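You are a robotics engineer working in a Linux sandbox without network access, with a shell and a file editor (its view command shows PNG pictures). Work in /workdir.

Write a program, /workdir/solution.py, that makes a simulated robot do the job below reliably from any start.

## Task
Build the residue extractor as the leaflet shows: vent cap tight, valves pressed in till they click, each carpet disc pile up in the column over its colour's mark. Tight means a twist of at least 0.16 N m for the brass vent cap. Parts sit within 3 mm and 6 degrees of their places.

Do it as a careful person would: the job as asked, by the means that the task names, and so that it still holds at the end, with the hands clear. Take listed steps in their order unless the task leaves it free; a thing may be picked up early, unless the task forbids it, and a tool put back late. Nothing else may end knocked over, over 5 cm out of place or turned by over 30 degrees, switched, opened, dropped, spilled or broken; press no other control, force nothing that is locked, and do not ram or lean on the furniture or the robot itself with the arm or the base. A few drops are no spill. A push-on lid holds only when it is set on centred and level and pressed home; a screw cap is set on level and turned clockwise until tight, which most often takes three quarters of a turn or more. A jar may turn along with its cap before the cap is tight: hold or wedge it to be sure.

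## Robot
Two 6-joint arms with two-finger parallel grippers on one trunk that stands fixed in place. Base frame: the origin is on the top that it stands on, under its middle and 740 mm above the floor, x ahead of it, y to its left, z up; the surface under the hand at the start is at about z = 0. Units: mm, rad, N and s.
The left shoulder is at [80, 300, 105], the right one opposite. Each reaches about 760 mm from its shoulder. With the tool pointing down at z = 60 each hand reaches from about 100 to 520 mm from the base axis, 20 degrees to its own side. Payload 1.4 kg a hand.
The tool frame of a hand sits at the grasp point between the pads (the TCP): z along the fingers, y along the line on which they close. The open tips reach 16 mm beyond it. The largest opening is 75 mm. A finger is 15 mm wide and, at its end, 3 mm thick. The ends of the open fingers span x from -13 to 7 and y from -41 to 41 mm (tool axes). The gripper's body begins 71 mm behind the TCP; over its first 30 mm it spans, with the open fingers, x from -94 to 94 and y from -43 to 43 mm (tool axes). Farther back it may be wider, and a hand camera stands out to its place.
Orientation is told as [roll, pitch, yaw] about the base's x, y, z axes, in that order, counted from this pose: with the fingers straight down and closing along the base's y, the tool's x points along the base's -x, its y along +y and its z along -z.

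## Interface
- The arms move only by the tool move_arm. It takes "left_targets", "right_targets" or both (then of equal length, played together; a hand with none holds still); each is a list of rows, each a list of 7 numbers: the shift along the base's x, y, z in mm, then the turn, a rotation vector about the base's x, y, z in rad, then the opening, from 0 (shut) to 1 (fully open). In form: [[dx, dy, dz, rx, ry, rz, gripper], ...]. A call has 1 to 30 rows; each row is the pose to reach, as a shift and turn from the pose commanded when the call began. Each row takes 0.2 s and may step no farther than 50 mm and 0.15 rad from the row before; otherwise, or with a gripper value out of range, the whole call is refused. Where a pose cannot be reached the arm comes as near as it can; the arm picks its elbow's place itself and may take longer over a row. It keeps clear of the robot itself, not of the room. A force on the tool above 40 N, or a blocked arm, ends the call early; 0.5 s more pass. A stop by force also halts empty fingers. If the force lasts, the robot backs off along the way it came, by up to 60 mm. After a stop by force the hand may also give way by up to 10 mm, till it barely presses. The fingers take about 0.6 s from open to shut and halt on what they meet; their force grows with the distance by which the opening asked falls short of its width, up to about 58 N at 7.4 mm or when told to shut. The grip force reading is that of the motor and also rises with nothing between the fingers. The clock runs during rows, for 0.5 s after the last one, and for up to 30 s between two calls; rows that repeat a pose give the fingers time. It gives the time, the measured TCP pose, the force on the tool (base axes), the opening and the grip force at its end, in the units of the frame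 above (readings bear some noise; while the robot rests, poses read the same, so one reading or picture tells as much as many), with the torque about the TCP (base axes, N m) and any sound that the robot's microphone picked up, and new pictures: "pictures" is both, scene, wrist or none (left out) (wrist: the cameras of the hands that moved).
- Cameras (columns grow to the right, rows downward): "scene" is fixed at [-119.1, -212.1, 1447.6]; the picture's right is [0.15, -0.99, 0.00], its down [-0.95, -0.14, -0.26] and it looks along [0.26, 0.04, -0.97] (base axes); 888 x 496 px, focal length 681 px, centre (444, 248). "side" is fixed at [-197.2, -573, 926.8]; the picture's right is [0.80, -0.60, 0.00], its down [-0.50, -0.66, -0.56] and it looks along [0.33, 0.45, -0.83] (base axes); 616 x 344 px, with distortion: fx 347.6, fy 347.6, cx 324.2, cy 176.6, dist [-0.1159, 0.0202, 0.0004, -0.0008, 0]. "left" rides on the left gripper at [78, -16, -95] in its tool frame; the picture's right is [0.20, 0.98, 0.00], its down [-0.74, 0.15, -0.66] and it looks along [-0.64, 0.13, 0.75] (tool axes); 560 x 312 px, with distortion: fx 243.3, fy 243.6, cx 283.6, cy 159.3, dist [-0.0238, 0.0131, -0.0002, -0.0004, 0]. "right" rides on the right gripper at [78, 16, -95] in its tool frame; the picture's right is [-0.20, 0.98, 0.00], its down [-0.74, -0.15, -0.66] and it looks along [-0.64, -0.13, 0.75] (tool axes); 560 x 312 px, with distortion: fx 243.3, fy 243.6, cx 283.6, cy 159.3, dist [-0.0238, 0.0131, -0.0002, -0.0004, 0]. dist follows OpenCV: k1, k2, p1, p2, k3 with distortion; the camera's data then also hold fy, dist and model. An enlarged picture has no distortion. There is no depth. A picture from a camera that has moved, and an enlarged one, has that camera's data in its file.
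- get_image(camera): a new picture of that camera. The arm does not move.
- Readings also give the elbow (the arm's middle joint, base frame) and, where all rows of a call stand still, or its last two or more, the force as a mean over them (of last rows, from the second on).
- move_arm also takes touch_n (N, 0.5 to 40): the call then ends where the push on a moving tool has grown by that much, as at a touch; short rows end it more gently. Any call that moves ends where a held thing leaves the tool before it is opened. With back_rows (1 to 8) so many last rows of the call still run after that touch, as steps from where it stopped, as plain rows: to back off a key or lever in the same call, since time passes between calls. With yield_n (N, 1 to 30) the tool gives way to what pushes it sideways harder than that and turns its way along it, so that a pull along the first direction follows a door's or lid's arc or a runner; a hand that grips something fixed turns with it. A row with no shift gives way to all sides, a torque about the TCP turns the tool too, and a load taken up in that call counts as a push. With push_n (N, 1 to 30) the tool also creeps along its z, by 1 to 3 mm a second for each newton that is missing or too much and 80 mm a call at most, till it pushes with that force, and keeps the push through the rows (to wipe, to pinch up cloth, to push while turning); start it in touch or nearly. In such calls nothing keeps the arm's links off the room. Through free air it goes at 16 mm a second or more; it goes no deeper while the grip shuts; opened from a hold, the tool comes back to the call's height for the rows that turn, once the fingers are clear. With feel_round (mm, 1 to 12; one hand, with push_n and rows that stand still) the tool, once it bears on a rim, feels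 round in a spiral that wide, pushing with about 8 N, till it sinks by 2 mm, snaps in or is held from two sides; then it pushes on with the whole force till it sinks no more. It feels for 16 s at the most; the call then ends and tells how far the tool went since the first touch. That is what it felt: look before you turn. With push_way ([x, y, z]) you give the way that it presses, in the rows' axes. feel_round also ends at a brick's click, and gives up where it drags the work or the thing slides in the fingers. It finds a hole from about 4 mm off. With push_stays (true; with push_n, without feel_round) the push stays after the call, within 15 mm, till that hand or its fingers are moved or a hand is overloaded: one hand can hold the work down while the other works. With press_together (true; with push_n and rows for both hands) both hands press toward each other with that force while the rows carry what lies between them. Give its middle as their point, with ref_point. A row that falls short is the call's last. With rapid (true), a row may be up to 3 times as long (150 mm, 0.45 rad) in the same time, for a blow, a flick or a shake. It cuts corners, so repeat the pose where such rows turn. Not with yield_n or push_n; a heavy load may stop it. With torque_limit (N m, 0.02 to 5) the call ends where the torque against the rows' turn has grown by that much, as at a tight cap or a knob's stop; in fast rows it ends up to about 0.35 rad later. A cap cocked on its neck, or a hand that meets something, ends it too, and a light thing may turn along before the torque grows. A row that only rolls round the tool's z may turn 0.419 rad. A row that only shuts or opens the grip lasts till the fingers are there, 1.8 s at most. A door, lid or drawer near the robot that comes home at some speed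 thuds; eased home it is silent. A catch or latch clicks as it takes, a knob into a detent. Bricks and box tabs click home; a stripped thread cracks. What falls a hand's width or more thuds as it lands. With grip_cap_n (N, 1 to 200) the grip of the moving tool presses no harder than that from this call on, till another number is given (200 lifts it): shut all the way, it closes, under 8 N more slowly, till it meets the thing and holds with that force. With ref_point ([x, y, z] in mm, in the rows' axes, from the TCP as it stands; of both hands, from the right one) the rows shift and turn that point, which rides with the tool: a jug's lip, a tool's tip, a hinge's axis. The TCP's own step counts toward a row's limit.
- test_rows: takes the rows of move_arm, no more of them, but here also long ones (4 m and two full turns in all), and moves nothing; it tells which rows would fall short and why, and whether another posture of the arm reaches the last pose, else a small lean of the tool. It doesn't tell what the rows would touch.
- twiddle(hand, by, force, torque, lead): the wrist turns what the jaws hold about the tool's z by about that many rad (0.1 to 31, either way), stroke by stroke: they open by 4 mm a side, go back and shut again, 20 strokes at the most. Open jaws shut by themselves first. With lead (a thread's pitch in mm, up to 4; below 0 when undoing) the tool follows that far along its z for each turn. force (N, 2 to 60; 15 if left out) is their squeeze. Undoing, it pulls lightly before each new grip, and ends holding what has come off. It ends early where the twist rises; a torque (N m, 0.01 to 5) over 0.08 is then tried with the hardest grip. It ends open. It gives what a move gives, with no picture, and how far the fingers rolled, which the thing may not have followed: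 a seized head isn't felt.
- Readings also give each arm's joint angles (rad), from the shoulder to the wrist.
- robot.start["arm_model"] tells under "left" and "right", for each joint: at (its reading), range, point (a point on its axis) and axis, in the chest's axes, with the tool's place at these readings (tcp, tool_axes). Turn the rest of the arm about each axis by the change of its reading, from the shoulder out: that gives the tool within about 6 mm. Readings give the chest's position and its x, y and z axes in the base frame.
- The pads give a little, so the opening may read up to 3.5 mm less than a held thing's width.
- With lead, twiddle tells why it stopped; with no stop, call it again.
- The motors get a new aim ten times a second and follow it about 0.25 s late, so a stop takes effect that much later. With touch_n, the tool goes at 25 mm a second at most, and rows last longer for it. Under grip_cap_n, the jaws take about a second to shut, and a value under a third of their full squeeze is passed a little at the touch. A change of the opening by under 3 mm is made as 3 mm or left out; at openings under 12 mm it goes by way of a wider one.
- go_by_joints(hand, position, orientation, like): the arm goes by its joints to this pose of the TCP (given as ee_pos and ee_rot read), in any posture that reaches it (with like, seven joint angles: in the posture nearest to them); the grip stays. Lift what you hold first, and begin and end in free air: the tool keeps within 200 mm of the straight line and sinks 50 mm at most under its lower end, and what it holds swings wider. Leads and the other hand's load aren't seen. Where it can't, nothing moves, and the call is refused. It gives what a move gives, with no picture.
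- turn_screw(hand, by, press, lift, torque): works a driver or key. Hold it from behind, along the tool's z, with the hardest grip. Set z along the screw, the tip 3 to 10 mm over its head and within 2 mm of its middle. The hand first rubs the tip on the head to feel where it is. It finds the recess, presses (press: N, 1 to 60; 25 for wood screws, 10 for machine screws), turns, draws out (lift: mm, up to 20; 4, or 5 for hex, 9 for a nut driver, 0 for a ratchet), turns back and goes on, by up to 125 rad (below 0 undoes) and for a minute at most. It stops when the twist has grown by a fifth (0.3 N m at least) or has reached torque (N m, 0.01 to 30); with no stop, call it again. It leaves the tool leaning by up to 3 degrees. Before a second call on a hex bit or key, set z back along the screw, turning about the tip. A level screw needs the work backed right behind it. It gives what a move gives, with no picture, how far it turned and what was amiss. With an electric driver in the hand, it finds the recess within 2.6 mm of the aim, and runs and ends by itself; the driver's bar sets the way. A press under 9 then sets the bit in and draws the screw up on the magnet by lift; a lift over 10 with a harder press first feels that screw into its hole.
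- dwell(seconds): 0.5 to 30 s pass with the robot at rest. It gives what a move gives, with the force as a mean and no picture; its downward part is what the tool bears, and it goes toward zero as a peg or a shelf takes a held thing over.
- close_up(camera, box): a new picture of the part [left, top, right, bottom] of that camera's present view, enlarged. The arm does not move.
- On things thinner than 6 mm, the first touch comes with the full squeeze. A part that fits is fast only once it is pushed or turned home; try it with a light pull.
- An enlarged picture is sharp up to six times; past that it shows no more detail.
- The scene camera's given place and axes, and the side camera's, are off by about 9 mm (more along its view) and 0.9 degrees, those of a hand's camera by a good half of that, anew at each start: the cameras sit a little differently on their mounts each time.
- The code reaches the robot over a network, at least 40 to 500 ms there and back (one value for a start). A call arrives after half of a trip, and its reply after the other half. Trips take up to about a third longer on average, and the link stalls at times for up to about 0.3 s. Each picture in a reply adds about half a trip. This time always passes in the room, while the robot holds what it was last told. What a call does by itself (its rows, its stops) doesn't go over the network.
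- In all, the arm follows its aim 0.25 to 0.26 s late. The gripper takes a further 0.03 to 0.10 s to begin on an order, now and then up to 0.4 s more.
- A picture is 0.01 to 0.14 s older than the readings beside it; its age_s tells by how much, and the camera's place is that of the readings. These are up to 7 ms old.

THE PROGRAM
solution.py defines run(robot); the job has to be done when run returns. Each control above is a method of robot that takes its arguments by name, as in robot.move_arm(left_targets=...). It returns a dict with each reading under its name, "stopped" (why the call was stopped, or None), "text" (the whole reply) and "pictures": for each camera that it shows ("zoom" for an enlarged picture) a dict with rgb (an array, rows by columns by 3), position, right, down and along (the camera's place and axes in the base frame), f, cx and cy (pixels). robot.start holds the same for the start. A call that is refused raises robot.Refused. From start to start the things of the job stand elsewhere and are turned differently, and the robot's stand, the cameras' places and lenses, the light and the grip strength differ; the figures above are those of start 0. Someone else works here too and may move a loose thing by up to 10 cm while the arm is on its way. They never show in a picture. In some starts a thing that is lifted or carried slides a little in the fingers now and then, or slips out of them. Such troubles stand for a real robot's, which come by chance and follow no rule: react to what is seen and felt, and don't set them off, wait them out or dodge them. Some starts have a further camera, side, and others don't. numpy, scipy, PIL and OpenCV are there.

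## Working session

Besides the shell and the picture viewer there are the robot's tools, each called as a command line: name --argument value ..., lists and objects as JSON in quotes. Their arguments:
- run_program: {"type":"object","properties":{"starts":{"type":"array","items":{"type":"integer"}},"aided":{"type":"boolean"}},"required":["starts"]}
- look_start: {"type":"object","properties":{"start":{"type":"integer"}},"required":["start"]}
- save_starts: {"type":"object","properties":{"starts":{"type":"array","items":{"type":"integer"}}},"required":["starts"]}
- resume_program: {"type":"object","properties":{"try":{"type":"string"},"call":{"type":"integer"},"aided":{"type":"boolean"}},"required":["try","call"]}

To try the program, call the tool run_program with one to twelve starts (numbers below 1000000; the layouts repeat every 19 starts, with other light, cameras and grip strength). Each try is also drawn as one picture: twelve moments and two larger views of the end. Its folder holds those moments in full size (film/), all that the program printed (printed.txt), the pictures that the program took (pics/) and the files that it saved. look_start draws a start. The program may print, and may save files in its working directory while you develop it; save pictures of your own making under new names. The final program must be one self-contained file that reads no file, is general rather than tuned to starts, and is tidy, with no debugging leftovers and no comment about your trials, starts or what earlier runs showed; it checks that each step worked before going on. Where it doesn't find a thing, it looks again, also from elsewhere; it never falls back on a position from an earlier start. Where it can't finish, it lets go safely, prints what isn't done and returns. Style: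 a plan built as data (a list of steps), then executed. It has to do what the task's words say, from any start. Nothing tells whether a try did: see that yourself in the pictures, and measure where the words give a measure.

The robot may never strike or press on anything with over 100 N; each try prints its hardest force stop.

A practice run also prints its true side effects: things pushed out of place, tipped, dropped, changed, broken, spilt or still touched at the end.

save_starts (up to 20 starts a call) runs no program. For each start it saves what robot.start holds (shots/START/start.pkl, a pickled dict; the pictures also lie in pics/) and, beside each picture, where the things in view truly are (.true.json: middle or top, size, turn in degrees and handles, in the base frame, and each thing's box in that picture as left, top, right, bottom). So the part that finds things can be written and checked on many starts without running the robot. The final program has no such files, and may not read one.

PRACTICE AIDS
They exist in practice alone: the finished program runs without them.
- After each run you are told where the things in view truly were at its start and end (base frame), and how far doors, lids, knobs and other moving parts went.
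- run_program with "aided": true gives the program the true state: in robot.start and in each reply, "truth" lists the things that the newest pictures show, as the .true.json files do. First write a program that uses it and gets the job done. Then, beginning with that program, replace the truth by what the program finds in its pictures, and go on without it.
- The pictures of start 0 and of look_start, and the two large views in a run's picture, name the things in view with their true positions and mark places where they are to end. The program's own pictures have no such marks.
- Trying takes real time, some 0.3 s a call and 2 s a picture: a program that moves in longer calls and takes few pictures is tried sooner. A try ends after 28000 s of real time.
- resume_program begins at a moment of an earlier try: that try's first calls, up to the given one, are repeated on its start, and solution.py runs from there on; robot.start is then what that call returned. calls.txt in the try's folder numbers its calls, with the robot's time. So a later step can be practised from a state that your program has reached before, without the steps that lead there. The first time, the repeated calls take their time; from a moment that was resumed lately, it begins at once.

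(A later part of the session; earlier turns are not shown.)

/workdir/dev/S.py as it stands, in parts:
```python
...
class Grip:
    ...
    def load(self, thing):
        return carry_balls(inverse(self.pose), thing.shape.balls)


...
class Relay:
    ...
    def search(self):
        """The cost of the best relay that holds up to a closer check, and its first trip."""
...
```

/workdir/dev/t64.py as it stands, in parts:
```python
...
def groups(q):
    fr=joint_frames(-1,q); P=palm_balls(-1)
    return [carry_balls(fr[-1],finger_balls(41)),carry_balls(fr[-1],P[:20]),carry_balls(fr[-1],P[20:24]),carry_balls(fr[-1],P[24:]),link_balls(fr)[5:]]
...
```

```bash
cd /workdir; cat dev/lg.sh; grep "PICK\|TROUBLE\|SKIP" runs/032_start286/out.txt | tail -22 | cut -c1-200; echo; grep "PICK\|TROUBLE\|SKIP\|=====" runs/032_start288/out.txt | head -24 | cut -c1-200; echo;  grep "PICK\|TROUBLE\|SKIP\|=====" runs/032_start289/out.txt | tail -32 | cut -c1-200
```

```text
#!/bin/bash
# lg.sh RUN from to [all]
f=$(ls -d /workdir/runs/$1*|head -1)/out.txt
if [ -z "$4" ]; then awk -F'[][ ]' -v a=$2 -v b=$3 '$2>=a && $2<=b' $f | grep -v "      fit \|back_off\|None \[stops so far: [0-9]*\]" | cut -c1-${W:-150}; else awk -F'[][ ]' -v a=$2 -v b=$3 '$2>=a && $2<=b' $f | cut -c1-${W:-150}; fi
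[1018 1318s]   PICK left valve@[91,46,10] final lean 72 h 27 cost 0.27 3.10
[1290 1389s]   PICK left valve@[147,18,10] to T[ 43.  100.    9.5]z[1. 0. 0.] lean 96 h 23 cost 0.12 0.12
[1311 1461s]   PICK right valve@[60,105,10] final lean 56 h 23 cost 0.21 0.93
[1453 1537s]   PICK left valve@[158,271,9] final lean 56 h 27 cost 3.58 0.96
[1462 1571s]   TROUBLE there is no room for the fingers at the valve
[1609 1586s]   PICK left valve@[157,272,9] final lean 72 h 27 cost 4.55 1.95
[1616 1626s]   TROUBLE there is no room for the fingers at the valve
[1776 1642s]   PICK left valve@[157,272,10] final lean 56 h 27 cost 7.28 0.96
[1783 1682s]   TROUBLE there is no room for the fingers at the valve
[1949 1695s]   PICK left valve@[157,272,10] final lean 72 h 27 cost 8.43 1.95
[1956 1738s]   TROUBLE there is no room for the fingers at the valve
[2122 1754s]   PICK left valve@[157,272,10] final lean 56 h 27 cost 11.05 0.96
[2129 1795s]   TROUBLE there is no room for the fingers at the valve
[2297 1808s]   PICK left valve@[157,272,10] to T[217.  100.    9.5]z[-1.  0.  0.] lean 80 h 23 cost 11.38 0.04
[2304 1849s]   TROUBLE there is no room for the fingers at the valve
[2304 1849s]   SKIPPING set valve 4 into its port
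[2312 1865s]   PICK right column@[430,44,33] final lean 32 h 60.50 cost 0.04 0.00
[2362 1923s]   PICK right column@[154,201,33] final lean 32 h 60.50 cost 0.01 0.11
[2401 1976s]   PICK left column@[286,348,33] final lean 32 h 60.50 cost 0.00 0.02
[2441 2031s]   PICK right disc@[451,-429,6] final lean 24 h 10 cost 0.00 1.94
[2592 2091s]   PICK right disc@[134,-160,6] final lean 24 h 10 cost 0.04 1.85
[2696 2161s]   PICK right disc@[144,-346,6] final lean 32 h 10 cost 1.04 2.85

[111 223s] ===== set the vent cap on cpu 73.06
[111 223s]   PICK left cap@[495,199,8] final lean 40 h 10 cost 0.01 0.83
[246 360s]   TROUBLE the left arm cannot keep to a straight line
[246 360s] ===== set the vent cap on cpu 85.96
[259 368s]   TROUBLE the left arm was stopped: stopped in row 6 (left hand): the held thing left the tool; the commanded pose is now the measured one
[259 368s] ===== set the vent cap on cpu 86.34
[350 438s]   PICK right valve@[451,-15,10] to T[ 60.  137.    9.5]z[-0. -1.  0.] lean 80 h 27 cost 0.02 0.02
[372 479s] ===== set the vent cap on cpu 103.66
[445 479s]   PICK right valve@[279,64,10] to T[120.  117.    9.5]z[-0. -1.  0.] lean 80 h 23 cost 0.00 0.00
[463 518s] ===== set the vent cap on cpu 111.85
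[494 518s]   TROUBLE no way was found to bring a cap to its place
[494 518s] ===== set the vent cap on cpu 115.12
[572 572s]   PICK left cap@[355,19,14] to T[180.   28.3  13.7]z[-0. -1.  0.] lean 96 h 10 cost 2.56 0.61
[581 594s]   TROUBLE the cap is no longer where it was
[581 594s] ===== set the vent cap on cpu 123.94
[893 1039s]   TROUBLE no cap was found
[893 1039s] ===== set the vent cap on cpu 183.04
[893 1039s]   SKIPPING set the vent cap on
[895 1041s]   PICK right rack@[376,-40,31] final lean 16 h 53 cost 0.04 0.05
[941 1096s] ===== put vial 1 into the rack cpu 189.03
[941 1096s]   PICK right vial@[498,-507,28] final lean 16 h 45 cost 0.00 0.20
[983 1157s] ===== put vial 2 into the rack cpu 191.88
[983 1157s]   PICK right vial@[495,-459,28] final lean 16 h 45 cost 0.00 0.19
[1028 1220s] ===== put vial 3 into the rack cpu 196.49

[944 1749s] ===== set valve 4 into its port cpu 210.42
[944 1749s]   PICK right valve@[307,52,9] final lean 72 h 27 cost 0.03 2.83
[953 1767s]   TROUBLE the valve is no longer where it was
[953 1767s] ===== set valve 4 into its port cpu 213.32
[1035 1828s]   PICK right valve@[270,151,9] to T[ 212.  -152.     9.5]z[-0.71  0.71  0.  ] lean 96 h 23 cost 0.06 0.12
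[1060 1906s] ===== set valve 4 into its port cpu 228.37
[1102 1906s]   PICK right valve@[194,-150,10] final lean 72 h 27 cost 0.09 2.22
[1164 2041s] ===== put column 1 into its valve cpu 237.96
[1164 2041s]   PICK right column@[436,110,33] final lean 40 h 60.50 cost 0.00 0.00
[1228 2152s] ===== put column 2 into its valve cpu 244.73
[1237 2152s]   PICK right column@[237,97,33] final lean 40 h 60.50 cost 0.00 0.74
[1290 2258s] ===== put column 3 into its valve cpu 253.62
[1300 2258s]   PICK right column@[84,-141,11] final lean 64 h 60.50 cost 0.02 1.15
[1353 2367s] ===== put column 4 into its valve cpu 263.58
[1371 2367s]   PICK right column@[169,5,12] final lean 64 h 60.50 cost 0.24 2.43
[1381 2401s]   TROUBLE the column is no longer where it was
[1381 2401s] ===== put column 4 into its valve cpu 269.71
[1543 2481s]   PICK left column@[169,5,12] to T[  96.5 -143.5    6.8]z[0.7  0.7  0.14] lean 80 h 60.50 cost 0.04 0.05
[1550 2557s]   TROUBLE the column is no longer where it was
[1550 2557s] ===== put column 4 into its valve cpu 300.32
[1616 2629s]   PICK right column@[169,5,12] final lean 80 h 60.50 cost 1.05 2.55
[1660 2739s] ===== put the blue disc into its column cpu 331.75
[1660 2739s]   PICK right disc@[423,-685,6] final lean 24 h 10 cost 0.00 1.94
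[1710 2827s] ===== put the yellow disc into its column cpu 335.23
[1824 2827s]   TROUBLE no way was found to bring a disc to its place
[1824 2827s] ===== put the yellow disc into its column cpu 361.99
[1950 2951s]   TROUBLE no way was found to bring a disc to its place
[1950 2951s] ===== put the yellow disc into its column cpu 386.47
[2217 3318s]   TROUBLE no way was found to bring a disc to its place
[2217 3318s] ===== put the yellow disc into its column cpu 427.94
[2450 3672s]   TROUBLE no way was found to bring a disc to its place
[2450 3672s] ===== put the yellow disc into its column cpu 476.00
```

```bash
cd /workdir; grep "PICK\|TROUBLE\|SKIP\|=====" runs/032_start296/out.txt | cut -c1-170 | sed -n '12,60p'; echo;  grep "PICK\|TROUBLE\|SKIP\|=====" runs/032_start302/out.txt | tail -40 | cut -c1-170; for r in runs/032*; do echo $r $(tail -1 $r/out.txt); done
```

```text
[451 864s] ===== put vial 4 into the rack cpu 110.78
[469 864s]   PICK right vial@[547,-682,28] final lean 48 h 50 cost 0.41 1.27
[512 950s] ===== put the lid on cpu 114.97
[512 950s]   PICK right lid@[429,-482,20] final lean 0 h 22.50 cost 0.08 0.26
[528 986s]   TROUBLE the right arm was stopped: stopped in row 7 (right hand): the held thing left the tool; the commanded pose is now the measured one
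[528 986s] ===== put the lid on cpu 116.53
[713 1393s]   TROUBLE no lid was found
[713 1393s] ===== put the lid on cpu 186.01
[818 1636s]   TROUBLE no lid was found
[818 1636s] ===== put the lid on cpu 219.04
[920 1874s]   TROUBLE no lid was found
[920 1874s] ===== put the lid on cpu 258.68
[1029 2148s]   TROUBLE no lid was found
[1029 2148s] ===== put the lid on cpu 301.47
[1116 2356s]   PICK right lid@[383,-456,21] final lean 8 h 22.50 cost 0.08 0.97
[1155 2422s] ===== set valve 1 into its port cpu 339.72
[1187 2422s]   PICK right valve@[443,-39,9] final lean 72 h 27 cost 0.26 2.17
[1241 2530s] ===== set valve 2 into its port cpu 344.68
[1329 2530s]   PICK right valve@[130,23,10] to T[ 400.  -317.     9.5]z[0. 1. 0.] lean 96 h 23 cost 0.03 0.12
[1353 2625s] ===== set valve 2 into its port cpu 355.11
[1369 2625s]   PICK right valve@[405,-299,9] final lean 56 h 23 cost 0.15 1.18
[1401 2693s] ===== set valve 3 into its port cpu 359.29
[1509 2693s]   PICK left valve@[115,-154,10] to T[ 328.  -128.    12.4]z[ 0.7  -0.7  -0.09] lean 112 h 23 cost 0.15 0.46
[1530 2786s] ===== set valve 3 into its port cpu 370.13
[1548 2786s]   PICK right valve@[336,-140,10] final lean 56 h 23 cost 0.19 1.32
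[1588 2868s] ===== set valve 4 into its port cpu 375.82
[1670 2868s]   PICK right valve@[147,-376,10] to T[ 400.  -317.     9.5]z[0. 1. 0.] lean 88 h 27 cost 0.43 0.13
[1698 2965s] ===== set valve 4 into its port cpu 385.02
[1714 2965s]   PICK right valve@[401,-296,9] final lean 56 h 27 cost 0.15 1.19
[1754 3044s] ===== put column 1 into its valve cpu 390.09
[1754 3044s]   PICK right column@[215,-51,42] final lean 40 h 60.50 cost 0.00 0.00
[1798 3119s] ===== put column 2 into its valve cpu 394.94
[1812 3119s]   PICK right column@[456,-99,33] final lean 48 h 60.50 cost 0.00 0.57
[1848 3191s] ===== put column 3 into its valve cpu 399.54
[1898 3191s]   PICK right column@[81,-84,33] final lean 40 h 60.50 cost 0.05 1.81
[1940 3298s] ===== put column 4 into its valve cpu 410.19
[1964 3298s]   PICK right column@[219,-152,33] final lean 32 h 60.50 cost 0.01 0.94
[2004 3385s] ===== put the blue disc into its column cpu 416.64
[2004 3385s]   PICK right disc@[326,-629,14] final lean 24 h 10 cost 0.26 1.96
[2062 3480s] ===== put the yellow disc into its column cpu 421.95

[1106 1731s]   PICK right column@[280,198,33] final lean 32 h 60.50 cost 0.00 0.16
[1147 1800s] ===== put column 4 into its valve cpu 226.74
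[1185 1800s]   PICK right column@[185,41,13] final lean 80 h 60.50 cost 0.09 2.61
[1232 1892s] ===== put the blue disc into its column cpu 233.62
[1232 1892s]   PICK right disc@[634,-542,6] final lean 40 h 10 cost 0.05 2.28
[1242 1908s]   TROUBLE the disc is no longer where it was
[1242 1908s] ===== put the blue disc into its column cpu 235.59
[1256 1939s]   PICK right disc@[703,-487,6] final lean 48 h 10 cost 0.45 2.68
[1301 2007s] ===== put the yellow disc into its column cpu 246.25
[1301 2007s]   PICK right disc@[486,-475,6] final lean 24 h 10 cost 0.00 1.84
[1339 2068s] ===== put the red disc into its column cpu 251.22
[1339 2068s]   PICK right disc@[458,-399,6] final lean 24 h 10 cost 0.06 1.92
[1374 2128s] ===== put the green disc into its column cpu 256.07
[1398 2128s]   PICK right disc@[394,-752,7] to T[ 220.  -185.9   11.6]z[ 0.    0.98 -0.17] lean 136 h 2.50 cost 0.00 1.65
[1408 2162s]   TROUBLE the disc is no longer where it was
[1408 2162s] ===== put the green disc into its column cpu 267.11
[1486 2282s]   PICK right disc@[271,-630,10] final lean 56 h 10 cost 0.25 3.04
[1493 2298s]   TROUBLE the disc is no longer where it was
[1493 2298s] ===== put the green disc into its column cpu 293.73
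[1570 2396s]   PICK right disc@[243,-618,11] to T[ 284.2 -115.8   10.5]z[-0.71 -0.71  0.  ] lean 104 h 7 cost 0.23 0.65
[1577 2415s]   TROUBLE the disc is no longer where it was
[1577 2415s] ===== put the green disc into its column cpu 320.39
[1666 2536s]   PICK right disc@[348,-718,11] final lean 56 h 10 cost 0.41 3.04
[1671 2553s]   TROUBLE there is no room for the fingers at the disc
[1671 2553s] ===== put the green disc into its column cpu 344.74
[1806 2728s]   TROUBLE no way was found to bring a disc to its place
[1806 2728s] ===== put the green disc into its column cpu 378.25
[1831 2778s]   TROUBLE the left arm did not get where it was sent
[1831 2778s] ===== put the green disc into its column cpu 380.46
[1856 2822s]   TROUBLE the left arm did not get where it was sent
[1856 2822s] ===== put the green disc into its column cpu 382.79
[1881 2866s]   TROUBLE the left arm did not get where it was sent
[1881 2866s] ===== put the green disc into its column cpu 385.09
[1905 2910s]   TROUBLE the left arm did not get where it was sent
[1905 2910s] ===== put the green disc into its column cpu 387.16
[1928 2950s]   TROUBLE the left arm did not get where it was sent
[1928 2950s] ===== put the green disc into its column cpu 389.60
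[1948 2987s]   TROUBLE the left arm was stopped: stopped in row 30 (left hand): the force on the tool passed its limit at 40 N (the readings are from after the stop); the
[1948 2987s] ===== put the green disc into its column cpu 391.90
[1977 3033s]   TROUBLE the left arm did not get where it was sent
runs/032_start286 [2737 2234s] cpu 354.81 wall 5994.64
runs/032_start287 [1680 2109s] cpu 261.37 wall 4272.07
runs/032_start288 [3303 2768s] cpu 366.50 wall 5808.05
runs/032_start289 [2455 3777s] cpu 476.10 wall 6704.85
runs/032_start290 [1443 1666s] cpu 199.56 wall 3708.77
runs/032_start291 [1345 1691s] cpu 202.95 wall 3482.76
runs/032_start293 [1597 1948s] cpu 224.33 wall 4129.94
runs/032_start295 [1751 1837s] cpu 271.17 wall 3915.81
runs/032_start296 [2069 3500s] cpu 422.32 wall 5392.36
runs/032_start299 [1610 1771s] cpu 253.27 wall 3809.90
runs/032_start301 [1942 2675s] cpu 303.75 wall 4978.17
runs/032_start302 [1985 3047s] cpu 394.92 wall 5196.04
```

```bash
cd /workdir/dev; W=230 ./lg.sh 032_start286 1440 1465 all | grep -v "^.*group" | tail -30; python - <<'EOF'
import pickle
L=pickle.load(open('/workdir/runs/032_start286/log.pkl','rb'))
for n in list(range(1445,1463))+list(range(1606,1617)):
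    m,k,r=L[n-1]; print(n,m,r['text'][:260].replace('\n',' ') if m=='test_rows' else (r.get('left_ee_pos'),r.get('left_joint angles')))
EOF
```

```text
[1453 1537s]   PICK left valve@[158,271,9] final lean 56 h 27 cost 3.58 0.96
[1459 1571s]   recheck left valve@[158,271,9]
[1460 1571s]       fit left plate m 0.53/0.62 n 478 sur 8 1.3px [-2.4 -1.6 -0.4  0.3  0.3 -0.3]
[1460 1571s]   confirm left valve@[158,271,9] 0.48
[1461 1571s]       fit left valve m 0.77/0.86 n 217 sur 20 4.8px [-2.2  0.6  1.2 -0.8  0.3 -0.5]
[1462 1571s]   TROUBLE there is no room for the fingers at the valve
[1462 1571s] ===== set valve 4 into its port cpu 265.84
[1462 1571s]   recover 0
[1463 1572s]   doubt [162.8  286.98  50.1 ] 40
[1463 1572s]   back_off left
[1464 1573s]   back_off right
1445 test_rows left hand would fall short: row 12, 13 (row 12: the arm would meet the robot's body; short by 6.0 mm and 0.017 rad; another posture of the arm reaches the last pose)
1446 test_rows left hand would fall short: row 12, 13 (row 12: the arm would meet the robot's body; short by 6.0 mm and 0.017 rad; another posture of the arm reaches the last pose)
1447 test_rows left hand would fall short: row 7, 8, 9, 10, 11, 12, 13, 14, 15, 16, 17, 18, 19 (row 7: the arm would meet the other arm; short by 30.0 mm and 0.087 rad; another posture of the arm reaches the last pose)
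1448 test_rows left hand would fall short: row 7, 8, 9, 10, 11, 12, 13, 14, 15, 16, 17, 18, 19 (row 7: the arm would meet the other arm; short by 30.0 mm and 0.087 rad; another posture of the arm reaches the last pose)
1449 test_rows left hand would fall short: row 12, 13, 14, 15, 18, 19 (row 12: the arm would meet the robot's body; short by 10.0 mm and 0.035 rad; no clear posture reaches the last pose from here; it does with the tool turned by [-0.244, -0.07, 0.052] rad about the base axe
1450 test_rows left hand would fall short: row 12, 13, 14, 15, 18, 19 (row 12: the arm would meet the robot's body; short by 10.0 mm and 0.035 rad; no clear posture reaches the last pose from here; it does with the tool turned by [-0.244, -0.07, 0.052] rad about the base axe
1451 test_rows right hand would fall short: row 15, 16, 17, 18, 19 (row 15: the arm would meet the robot's body; short by 4.0 mm and 0.0 rad; no clear posture reaches the last pose from here; it does with the tool turned by [-0.14, -0.157, -0.157] rad about the base axes)
1452 test_rows right hand would fall short: row 15, 16, 17, 18, 19 (row 15: the arm would meet the robot's body; short by 4.0 mm and 0.0 rad; no clear posture reaches the last pose from here; it does with the tool turned by [-0.14, -0.157, -0.157] rad about the base axes)
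1453 test_rows every row is in reach
1454 go_by_joints ([250.6, 29.1, 192.9], [0.55, -0.197, 0.0, 2.044, 0.597, 0.78, 0.433])
1455 move_arm ([250.7, 29.2, 192.9], [0.55, -0.197, 0.0, 2.044, 0.595, 0.78, 0.433])
1456 go_by_joints ([250.6, 29.1, 192.8], [0.552, -0.197, 0.0, 2.044, 0.597, 0.78, 0.433])
1457 move_arm ([181.1, 287.9, 59.1], [-0.59, -0.293, 0.0, 2.468, 1.168, 1.168, 0.302])
1458 go_by_joints ([180.3, 287.3, 59.5], [-0.588, -0.293, 0.0, 2.468, 1.173, 1.168, 0.3])
1459 move_arm ([168.5, 285.2, 50.6], [-0.625, -0.185, 0.0, 2.485, 1.185, 1.18, 0.304])
1460 get_image (None, None)
1461 close_up (None, None)
1462 test_rows every row is in reach
1606 test_rows left hand would fall short: row 4, 5, 6, 7, 8, 9, 10, 11, 12, 13, 14, 15, 16, 17, 18, 19 (row 4: the arm would meet the other arm; short by 69.0 mm and 0.122 rad; no clear posture reaches the last pose from here; it does with the tool turned by [0.035, -0.524,
1607 test_rows left hand would fall short: row 4, 5, 6, 7, 8, 9, 10, 11, 12, 13, 14, 15, 16, 17, 18, 19 (row 4: the arm would meet the other arm; short by 69.0 mm and 0.122 rad; no clear posture reaches the last pose from here; it does with the tool turned by [0.035, -0.524,
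1608 test_rows left hand would fall short: row 4, 5, 6, 7, 8, 9, 10, 11, 12, 13, 14, 15, 16, 17, 18, 19 (row 4: the arm would meet the other arm; short by 50.0 mm and 0.209 rad; another posture of the arm reaches the last pose)
1609 test_rows left hand would fall short: row 4, 5, 6, 7, 8, 9, 10, 11, 12, 13, 14, 15, 16, 17, 18, 19 (row 4: the arm would meet the other arm; short by 50.0 mm and 0.209 rad; another posture of the arm reaches the last pose)
1610 go_by_joints ([260.3, 430.2, 164.8], [-0.59, -0.559, 0.0, 2.157, 0.885, 1.567, 0.063])
1611 move_arm ([260.2, 430.2, 164.8], [-0.59, -0.559, 0.0, 2.157, 0.885, 1.567, 0.063])
1612 go_by_joints ([260.2, 430.2, 164.8], [-0.59, -0.559, 0.0, 2.157, 0.885, 1.569, 0.061])
1613 move_arm ([168.6, 280.2, 59.2], [-0.398, -0.136, 0.0, 2.381, 1.321, 1.415, 0.916])
1614 get_image (None, None)
1615 close_up (None, None)
1616 test_rows every row is in reach
```

```bash
cd /workdir/dev; W=170 ./lg.sh 032_start288 111 262 | tail -70
```

```text
[111 223s]   BAD filter column [450.00 74.00 34.00] 0 err [ 0.5 -6.  -1.6] 0.19 conf True 
[111 223s]   BAD yellow carpet disc [161.00 -423.00 7.00] 0 err [-5.6 -5.5 -1. ] 0.13 conf True yellow
[111 223s]   BAD collecting vial [503.00 -447.00 28.00] 0 err [ -4.5 -10.    0. ] 0.87 conf True 
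[111 223s]   ok  filter column [87.00 -2.00 34.00] 0 err [-3.  -2.1 -1.3] 0.84 conf True 
[111 223s]   BAD red carpet disc [147.00 -471.00 7.00] 0 err [-6.  -5.  -1.1] 0.34 conf True red
[111 223s]   BAD collecting vial [444.00 -122.00 28.00] 0 err [-1.3 -7.4  0. ] 0.09 conf True 
[111 223s]   ok  filter column [212.00 118.00 42.00] 0 err [ 0.9 -3.2  0.9] 0.38 conf True 
[111 223s]   BAD green carpet disc [202.00 -393.00 7.00] 0 err [-5.5 -6.3 -0.9] 0.23 conf True green
[111 223s]   ok  teal flow valve [308.00 259.00 10.00] 90 err [ 1.5 -4.8 -0.7] 0.44 conf True 
[111 223s]   ok  teal flow valve [134.00 201.00 10.00] 90 err [ 0.9 -1.8 -0.3] 1.10 conf True 
[111 223s] ===== set the vent cap on cpu 73.06
[111 223s]   PICK left cap@[495,199,8] final lean 40 h 10 cost 0.01 0.83
[116 238s]   recheck left cap@[495,199,8]
[117 238s]   confirm left cap@[495,199,8] 0.48
[127 248s]     steer [ 1.2 -0.2 -1.6] [-0.  -0.9  0. ] -> [ 0.1 -0.5  1.2] in 7
[128 250s]     pinch 26.40 of 27.40 F 15.70
[129 252s]   insert left <Seat> <Stance>
[131 258s]   face right <(12, 3)> <function> [[-1.2   0.93  0.63  0.91 -0.09 -0.11] [-1.21  0.92  0.58  0.95 -0.09 -0.12] [-1.2   0.88  0.77  0.8  -0.09 -0.11]] -> False
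[132 258s]       group 3 m 0.55 n 387 sur 12 [-3.9  2.8  4.1 -0.2  0.3  0.8]
[133 258s]       NOFIT scene foot m 0.70/0.91 n 23 sur 1 0.5px [-0.2 -0.6  0.4 -0.   0.   0. ]
[134 258s]       group 7 m 0.56 n 249 sur 2 [ 1.   1.8 -2.1 -0.1 -0.3 -0.2]
[134 258s]       NOFIT side foot m 0.80/0.85 n 18 sur 0 0.3px [-1.  -0.5  0.9 -0.   0.  -0.1]
[134 258s]   watchers [left scene side] [ 0.03 -0.08  1.  ]
[137 258s]     placing cap aside 4.01 lean 1.45 depth -17.15 seen [cap base]
[144 270s]     steer [  2.2   3.3 -14.2] [ 0.9  0.7 -0. ] -> [-0.4 -0.5  0.5] in 7
[147 270s]     placing cap aside 0.58 lean 1.27 depth -3.94 seen [cap base]
[150 277s]     dip 11.25 got 8.84 in 3
[153 277s]     placing cap aside 0.96 lean 1.43 depth -0.95 seen [cap base]
[153 277s]   enter left [left scene side] <Seat> -> False
[158 280s]     placing cap aside 1.89 lean 1.97 depth -14.02 seen [cap base]
[158 280s]   face right <(12, 3)> <function> [[-1.2   0.98  0.5   1.   -0.08 -0.12] [-1.21  0.97  0.51  0.99 -0.11 -0.11] [-1.2   0.88  0.77  0.8  -0.09 -0.11]] -> False
[160 280s]       NOFIT scene foot m 0.66/0.88 n 22 sur 1 0.5px [-0.2 -0.5  0.3 -0.   0.   0. ]
[161 280s]       NOFIT side foot m 0.71/0.87 n 19 sur 1 0.3px [-0.7 -0.5  0.4  0.  -0.  -0.1]
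[161 280s]   watchers [left scene side] [ 0.03 -0.09  1.  ]
[164 280s]     placing cap aside 2.67 lean 1.64 depth -10.89 seen [cap base]
[172 292s]     steer [-2.   1.8 -7.9] [ 0.2  1.5 -0. ] -> [0.  0.9 1.7] in 8
[175 292s]     placing cap aside 1.45 lean 1.30 depth -3.25 seen [cap base]
[182 301s]     steer [-0.7  1.2 -0.3] [ 0.6  0.8 -0. ] -> [-0.4  1.5 -2.8] in 7
[185 301s]     placing cap aside 1.85 lean 1.95 depth -6.94 seen [cap base]
[189 309s]     steer [-1.   1.6 -3.9] [ 1.3  1.1 -0. ] -> [ 0.1 -0.1  1.1] in 4
[192 309s]     placing cap aside 0.21 lean 1.38 depth -1.74 seen [cap base]
[194 314s]     dip 7.66 got 5.93 in 2
[197 314s]     placing cap aside 1.29 lean 2.10 depth -2.79 seen [cap base]
[197 314s]   enter left [left scene side] <Seat> -> False
[202 317s]     placing cap aside 4.25 lean 3.47 depth -18.16 seen [cap base]
[202 317s]   face right <(12, 3)> <function> [[-1.2   1.01  0.4   1.06 -0.11 -0.16] [-1.2   0.88  0.77  0.8  -0.09 -0.11]] -> False
[204 317s]       NOFIT scene foot m 0.61/0.88 n 23 sur 1 0.5px [-0.2 -0.5  0.2 -0.   0.   0. ]
[205 317s]       group 7 m 0.53 n 254 sur 2 [-0.3 -0.6  0.6 -0.2 -0.3 -0. ]
[205 317s]       NOFIT side foot m 0.71/0.88 n 19 sur 1 0.3px [-0.6 -0.4  0.2  0.  -0.  -0.1]
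[205 317s]   watchers [left scene side] [ 0.03 -0.09  1.  ]
[208 317s]     placing cap aside 4.74 lean 3.42 depth -16.92 seen [cap base]
[216 332s]     steer [ -1.9   2.9 -13.9] [ 3.  1. -0.] -> [-1.1  1.5 -7.5] in 8
[219 332s]     placing cap aside 3.37 lean 3.03 depth -11.80 seen [cap base]
[229 345s]     steer [-1.5  1.4 -8.8] [ 2.4  1.3 -0. ] -> [ 0.1 -2.  -1.1] in 10
[232 345s]     placing cap aside 1.51 lean 1.63 depth -5.44 seen [cap base]
[242 358s]     steer [-0.1 -2.1 -2.4] [ 1.2  0.6 -0. ] -> [ 0.4 -1.8  4.2] in 10
[245 358s]       NOFIT left cap m 0.38/0.56 n 201 sur 18 5.7px [ 0.5 -0.6  0.   1.1  0.8 -0. ]
[245 358s]     placing cap aside 0.95 lean 1.02 depth 0.53 seen [base]
[246 360s]   TROUBLE the left arm cannot keep to a straight line
[246 360s] ===== set the vent cap on cpu 85.96
[246 360s]   recover 0
[249 363s]   set_aside left
[257 363s]   set_down left <Stance>
[259 368s]   ! move_arm stopped in row 6 (left hand): the held thing left the tool; the commanded pose is now the measured one [stopped in row 6 (left hand): the held thi
[259 368s]   TROUBLE the left arm was stopped: stopped in row 6 (left hand): the held thing left the tool; the commanded pose is now the measured one
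[259 368s] ===== set the vent cap on cpu 86.34
[259 368s]   recover 1
[261 369s]   write_off left
[261 369s]   forget cap@[269,-210,8]
[261 369s]   doubt [ 269.5  -210.44    8.3 ] 80
```

```bash
cd /workdir/dev; W=170 ./lg.sh 032_start289 1700 1990 | tail -40; python - <<'EOF'
import pickle,re,collections
L=pickle.load(open('/workdir/runs/032_start289/log.pkl','rb'))
C=collections.Counter()
for n in range(1710,1825):
    m,k,r=L[n-1]
    if m=='test_rows':
        s=re.search(r"\(row (\d+): ([^;]*); short by ([\d.]+)", r['text']); C[(r['text'][:5],len(list(k.values())[0]),s and s.groups()[:2])]+=1
print(C)
EOF
ls ../runs/032_start289/cp | tail -8
```

```text
[1824 2827s]   doubt [ 129.84 -386.76    5.97] 40
[1824 2827s]   TROUBLE no way was found to bring a disc to its place
[1824 2827s] ===== put the yellow disc into its column cpu 361.99
[1824 2827s]   recover 0
[1831 2939s]   complete
[1831 2939s]   visit [ 129.84 -386.76    5.97] [[  1.34 -90.17 284.24]]
[1831 2939s]   face right <(5, 3)> <function> -> False
[1834 2951s]   face left <(5, 3)> <function> -> True
[1834 2951s]   inspect left
[1835 2951s]       group 2 m 0.81 n 236 sur 2 [ 0.6 -0.8  3.3 -0.3  0.1 -0. ]
[1835 2951s]   confirm left disc@[130,-387,6]
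[1950 2951s]   clearing_trip [disc@[130,-387,6]]
[1950 2951s]   doubt [ 129.82 -386.76    5.98] 40
[1950 2951s]   TROUBLE no way was found to bring a disc to its place
[1950 2951s] ===== put the yellow disc into its column cpu 386.47
[1950 2951s]   recover 0
[1958 3060s]   complete
[1958 3060s]   visit [ 129.82 -386.76    5.98] [[128.76 232.96 309.32]]
[1958 3060s]   face right <(5, 3)> <function> -> False
[1961 3070s]   face left <(5, 3)> <function> -> True
[1961 3070s]   inspect left
[1962 3070s]   visit [ 129.8  -386.79    5.98] [[128.76 232.96 309.32] [ 48.52 290.48 136.28]]
[1965 3080s]   face right <(5, 3)> <function> -> False
[1968 3092s]   face left <(5, 3)> <function> -> True
[1968 3092s]   inspect left
[1969 3092s]       group 2 m 0.80 n 225 sur 1 [ 0.6 -0.8  3.3 -0.3  0.   0. ]
[1969 3092s]   sweep left <(3156,)>
[1972 3092s]   visit [ 631.56 -746.49   10.49] []
[1977 3115s]   face right <(5, 3)> <function> -> True
[1977 3115s]   inspect right
[1978 3115s]   examine right [ 631.56 -746.49   10.49]
[1979 3115s]   sweep right <(3156,)>
[1982 3115s]   visit [ 402.06 -745.35   10.47] []
[1984 3124s]   face right <(5, 3)> <function> -> True
[1984 3124s]   inspect right
[1985 3124s]   examine right [ 402.06 -745.35   10.47]
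[1986 3124s]   sweep right <(3156,)>
[1988 3124s]   visit [ 166.76 -745.6    10.49] []
[1990 3133s]   face right <(5, 3)> <function> -> True
[1990 3133s]   inspect right
Counter({('right', 19, ('4', 'the arm would meet the other arm')): 61, ('every', 19, None): 37, ('right', 19, ('18', "the arm would meet the robot's body")): 8, ('right', 19, ('15', "the arm would meet the robot's body")): 4, ('right', 19, ('16', "the arm would meet the robot's body")): 4})
1381.pkl
1550.pkl
1660.pkl
1710.pkl
1824.pkl
1950.pkl
2217.pkl
2450.pkl
```

View /workdir/runs/032_start302/film.png

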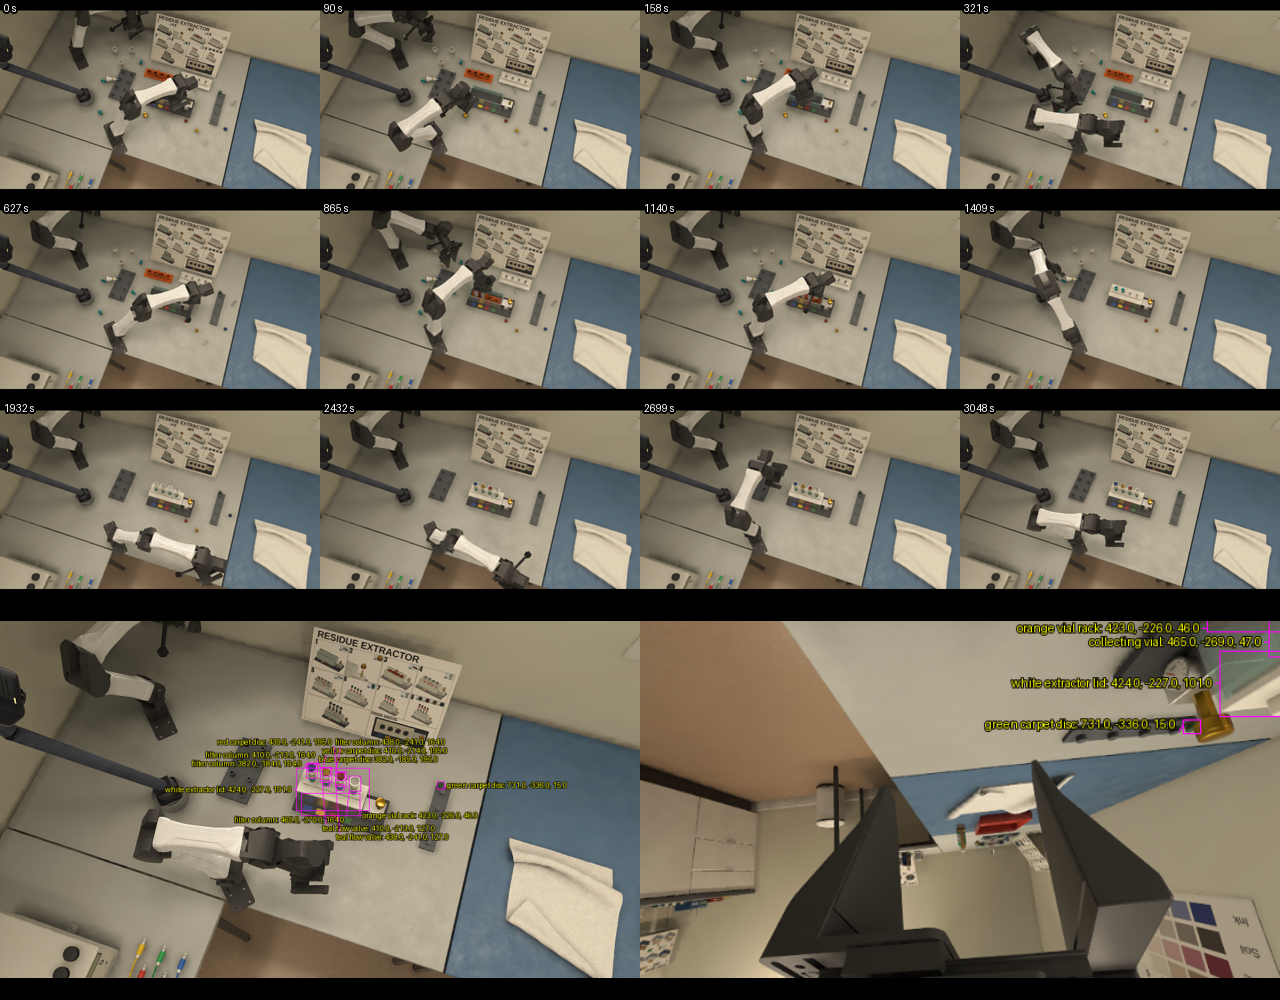

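```bash
cd /workdir/dev; grep -n "disc\|strip" ../runs/032_start302/out.txt | grep -v "      fit \|placing" | awk -F'[][ ]' '$2<400' | cut -c1-200 | head -60; W=200 ./lg.sh 032_start302 1806 1860 | tail -30
```

```text
4:[2 2s]     sightings leaflet0.75@[670,-26] leaflet0.74@[670,-26] strip0.61@[666,-416] rack0.51@[457,-62] plate0.48@[230,-20] strip0.46@[438,-303]
25:[12 32s]     sightings vial0.54@[604,-264] disc0.52@[736,-335] disc0.36@[708,-348]
26:[13 32s]     sightings cap0.67@[271,-257] disc0.63@[466,-397] vial0.50@[345,-378] vial0.40@[344,-381]
27:[14 32s]     sightings disc0.70@[494,-474] disc0.65@[643,-541] vial0.57@[497,-561] cap0.39@[493,-475] cap0.35@[494,-475]
28:[15 32s]     sightings disc0.57@[643,-541] vial0.57@[761,-436] disc0.56@[643,-541]
29:[18 32s]     sightings disc0.52@[364,-713] disc0.49@[-24,-425] disc0.43@[-18,-419] cap0.42@[7,-401] disc0.39@[1,-402] disc0.37@[-10,-444]
30:[19 32s]     sightings vial0.55@[497,-561] disc0.54@[403,-752] disc0.51@[364,-713] vial0.42@[495,-562] disc0.35@[405,-754]
53:[35 108s]   confirm left disc@[466,-397,6]
90:[59 162s]   confirm right disc@[493,-474,6]
102:[66 173s]       NOFIT left strip m 0.45/0.49 n 61 sur 2 0.5px [ 0.2  0.5 -1.2  0.1  0.1  0.2]
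128:[88 196s]   confirm right disc@[642,-540,6]
156:[116 241s]     sightings disc0.42@[338,-691]
158:[118 241s]     sightings disc0.43@[332,-684] disc0.42@[502,-843] disc0.41@[497,-838] disc0.38@[487,-830] disc0.37@[344,-696] disc0.35@[490,-834]
190:[156 304s]     sightings disc0.33@[296,-679]
206:[173 337s]     sightings disc0.36@[728,-334]
289:[228 425s]   ok  blue carpet disc [641.00 -540.00 7.00] 0 err [-3.2 -2.  -1. ] 0.08 conf True blue
292:[228 425s]   ok  yellow carpet disc [493.00 -473.00 7.00] 0 err [-3.9 -1.8 -1. ] 0.17 conf True yellow
295:[228 425s]   ok  red carpet disc [465.00 -396.00 7.00] 0 err [-3.9 -2.1 -1. ] 0.44 conf True red
298:[228 425s]   BAD green carpet disc [731.00 -336.00 15.00] 0 err [ -93.2 -206.    -9. ] 0.08 conf True blue
454:[399 724s]       NOFIT left strip m 0.45/0.52 n 49 sur 1 0.4px [-0.2  0.3 -0.9  0.1  0.  -0. ]
[1810 2743s]   visit [ 448.53 -810.72   10.5 ] [[-215.84  196.09  233.21]]
[1812 2749s]   face right <(5, 3)> <function> -> True
[1812 2749s]   inspect right
[1813 2749s]   visit [ 448.53 -810.72   10.5 ] [[-215.84  196.09  233.21] [-37.85 191.5  364.32]]
[1815 2753s]   face right <(5, 3)> <function> -> True
[1815 2753s]   inspect right
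[1816 2753s]   sweep right <(3156,)>
[1818 2753s]     sightings disc0.34@[541,-711]
[1818 2753s]   visit [ 541.49 -711.23   10.48] []
[1820 2758s]   face right <(5, 3)> <function> -> True
[1820 2758s]   inspect right
[1821 2758s]   examine right [ 541.49 -711.23   10.48]
[1822 2758s]   sweep right <(3156,)>
[1824 2758s]   visit [680.  80.  15.] []
[1831 2778s]   TROUBLE the left arm did not get where it was sent
[1831 2778s] ===== put the green disc into its column cpu 380.46
[1831 2778s]   recover 0
[1835 2786s]   complete
[1835 2786s]   visit [ 448.52 -810.73   10.5 ] [[-215.84  196.09  233.21]]
[1837 2792s]   face right <(5, 3)> <function> -> True
[1837 2792s]   inspect right
[1838 2792s]   sweep right <(3156,)>
[1842 2792s]   visit [ 448.52 -810.73   10.5 ] [[-215.84  196.09  233.21] [-35.86 190.75 361.99]]
[1844 2799s]   face right <(5, 3)> <function> -> True
[1844 2799s]   inspect right
[1845 2799s]   sweep right <(3156,)>
[1848 2799s]   visit [680.  80.  15.] []
[1856 2822s]   TROUBLE the left arm did not get where it was sent
[1856 2822s] ===== put the green disc into its column cpu 382.79
[1856 2822s]   recover 0
```

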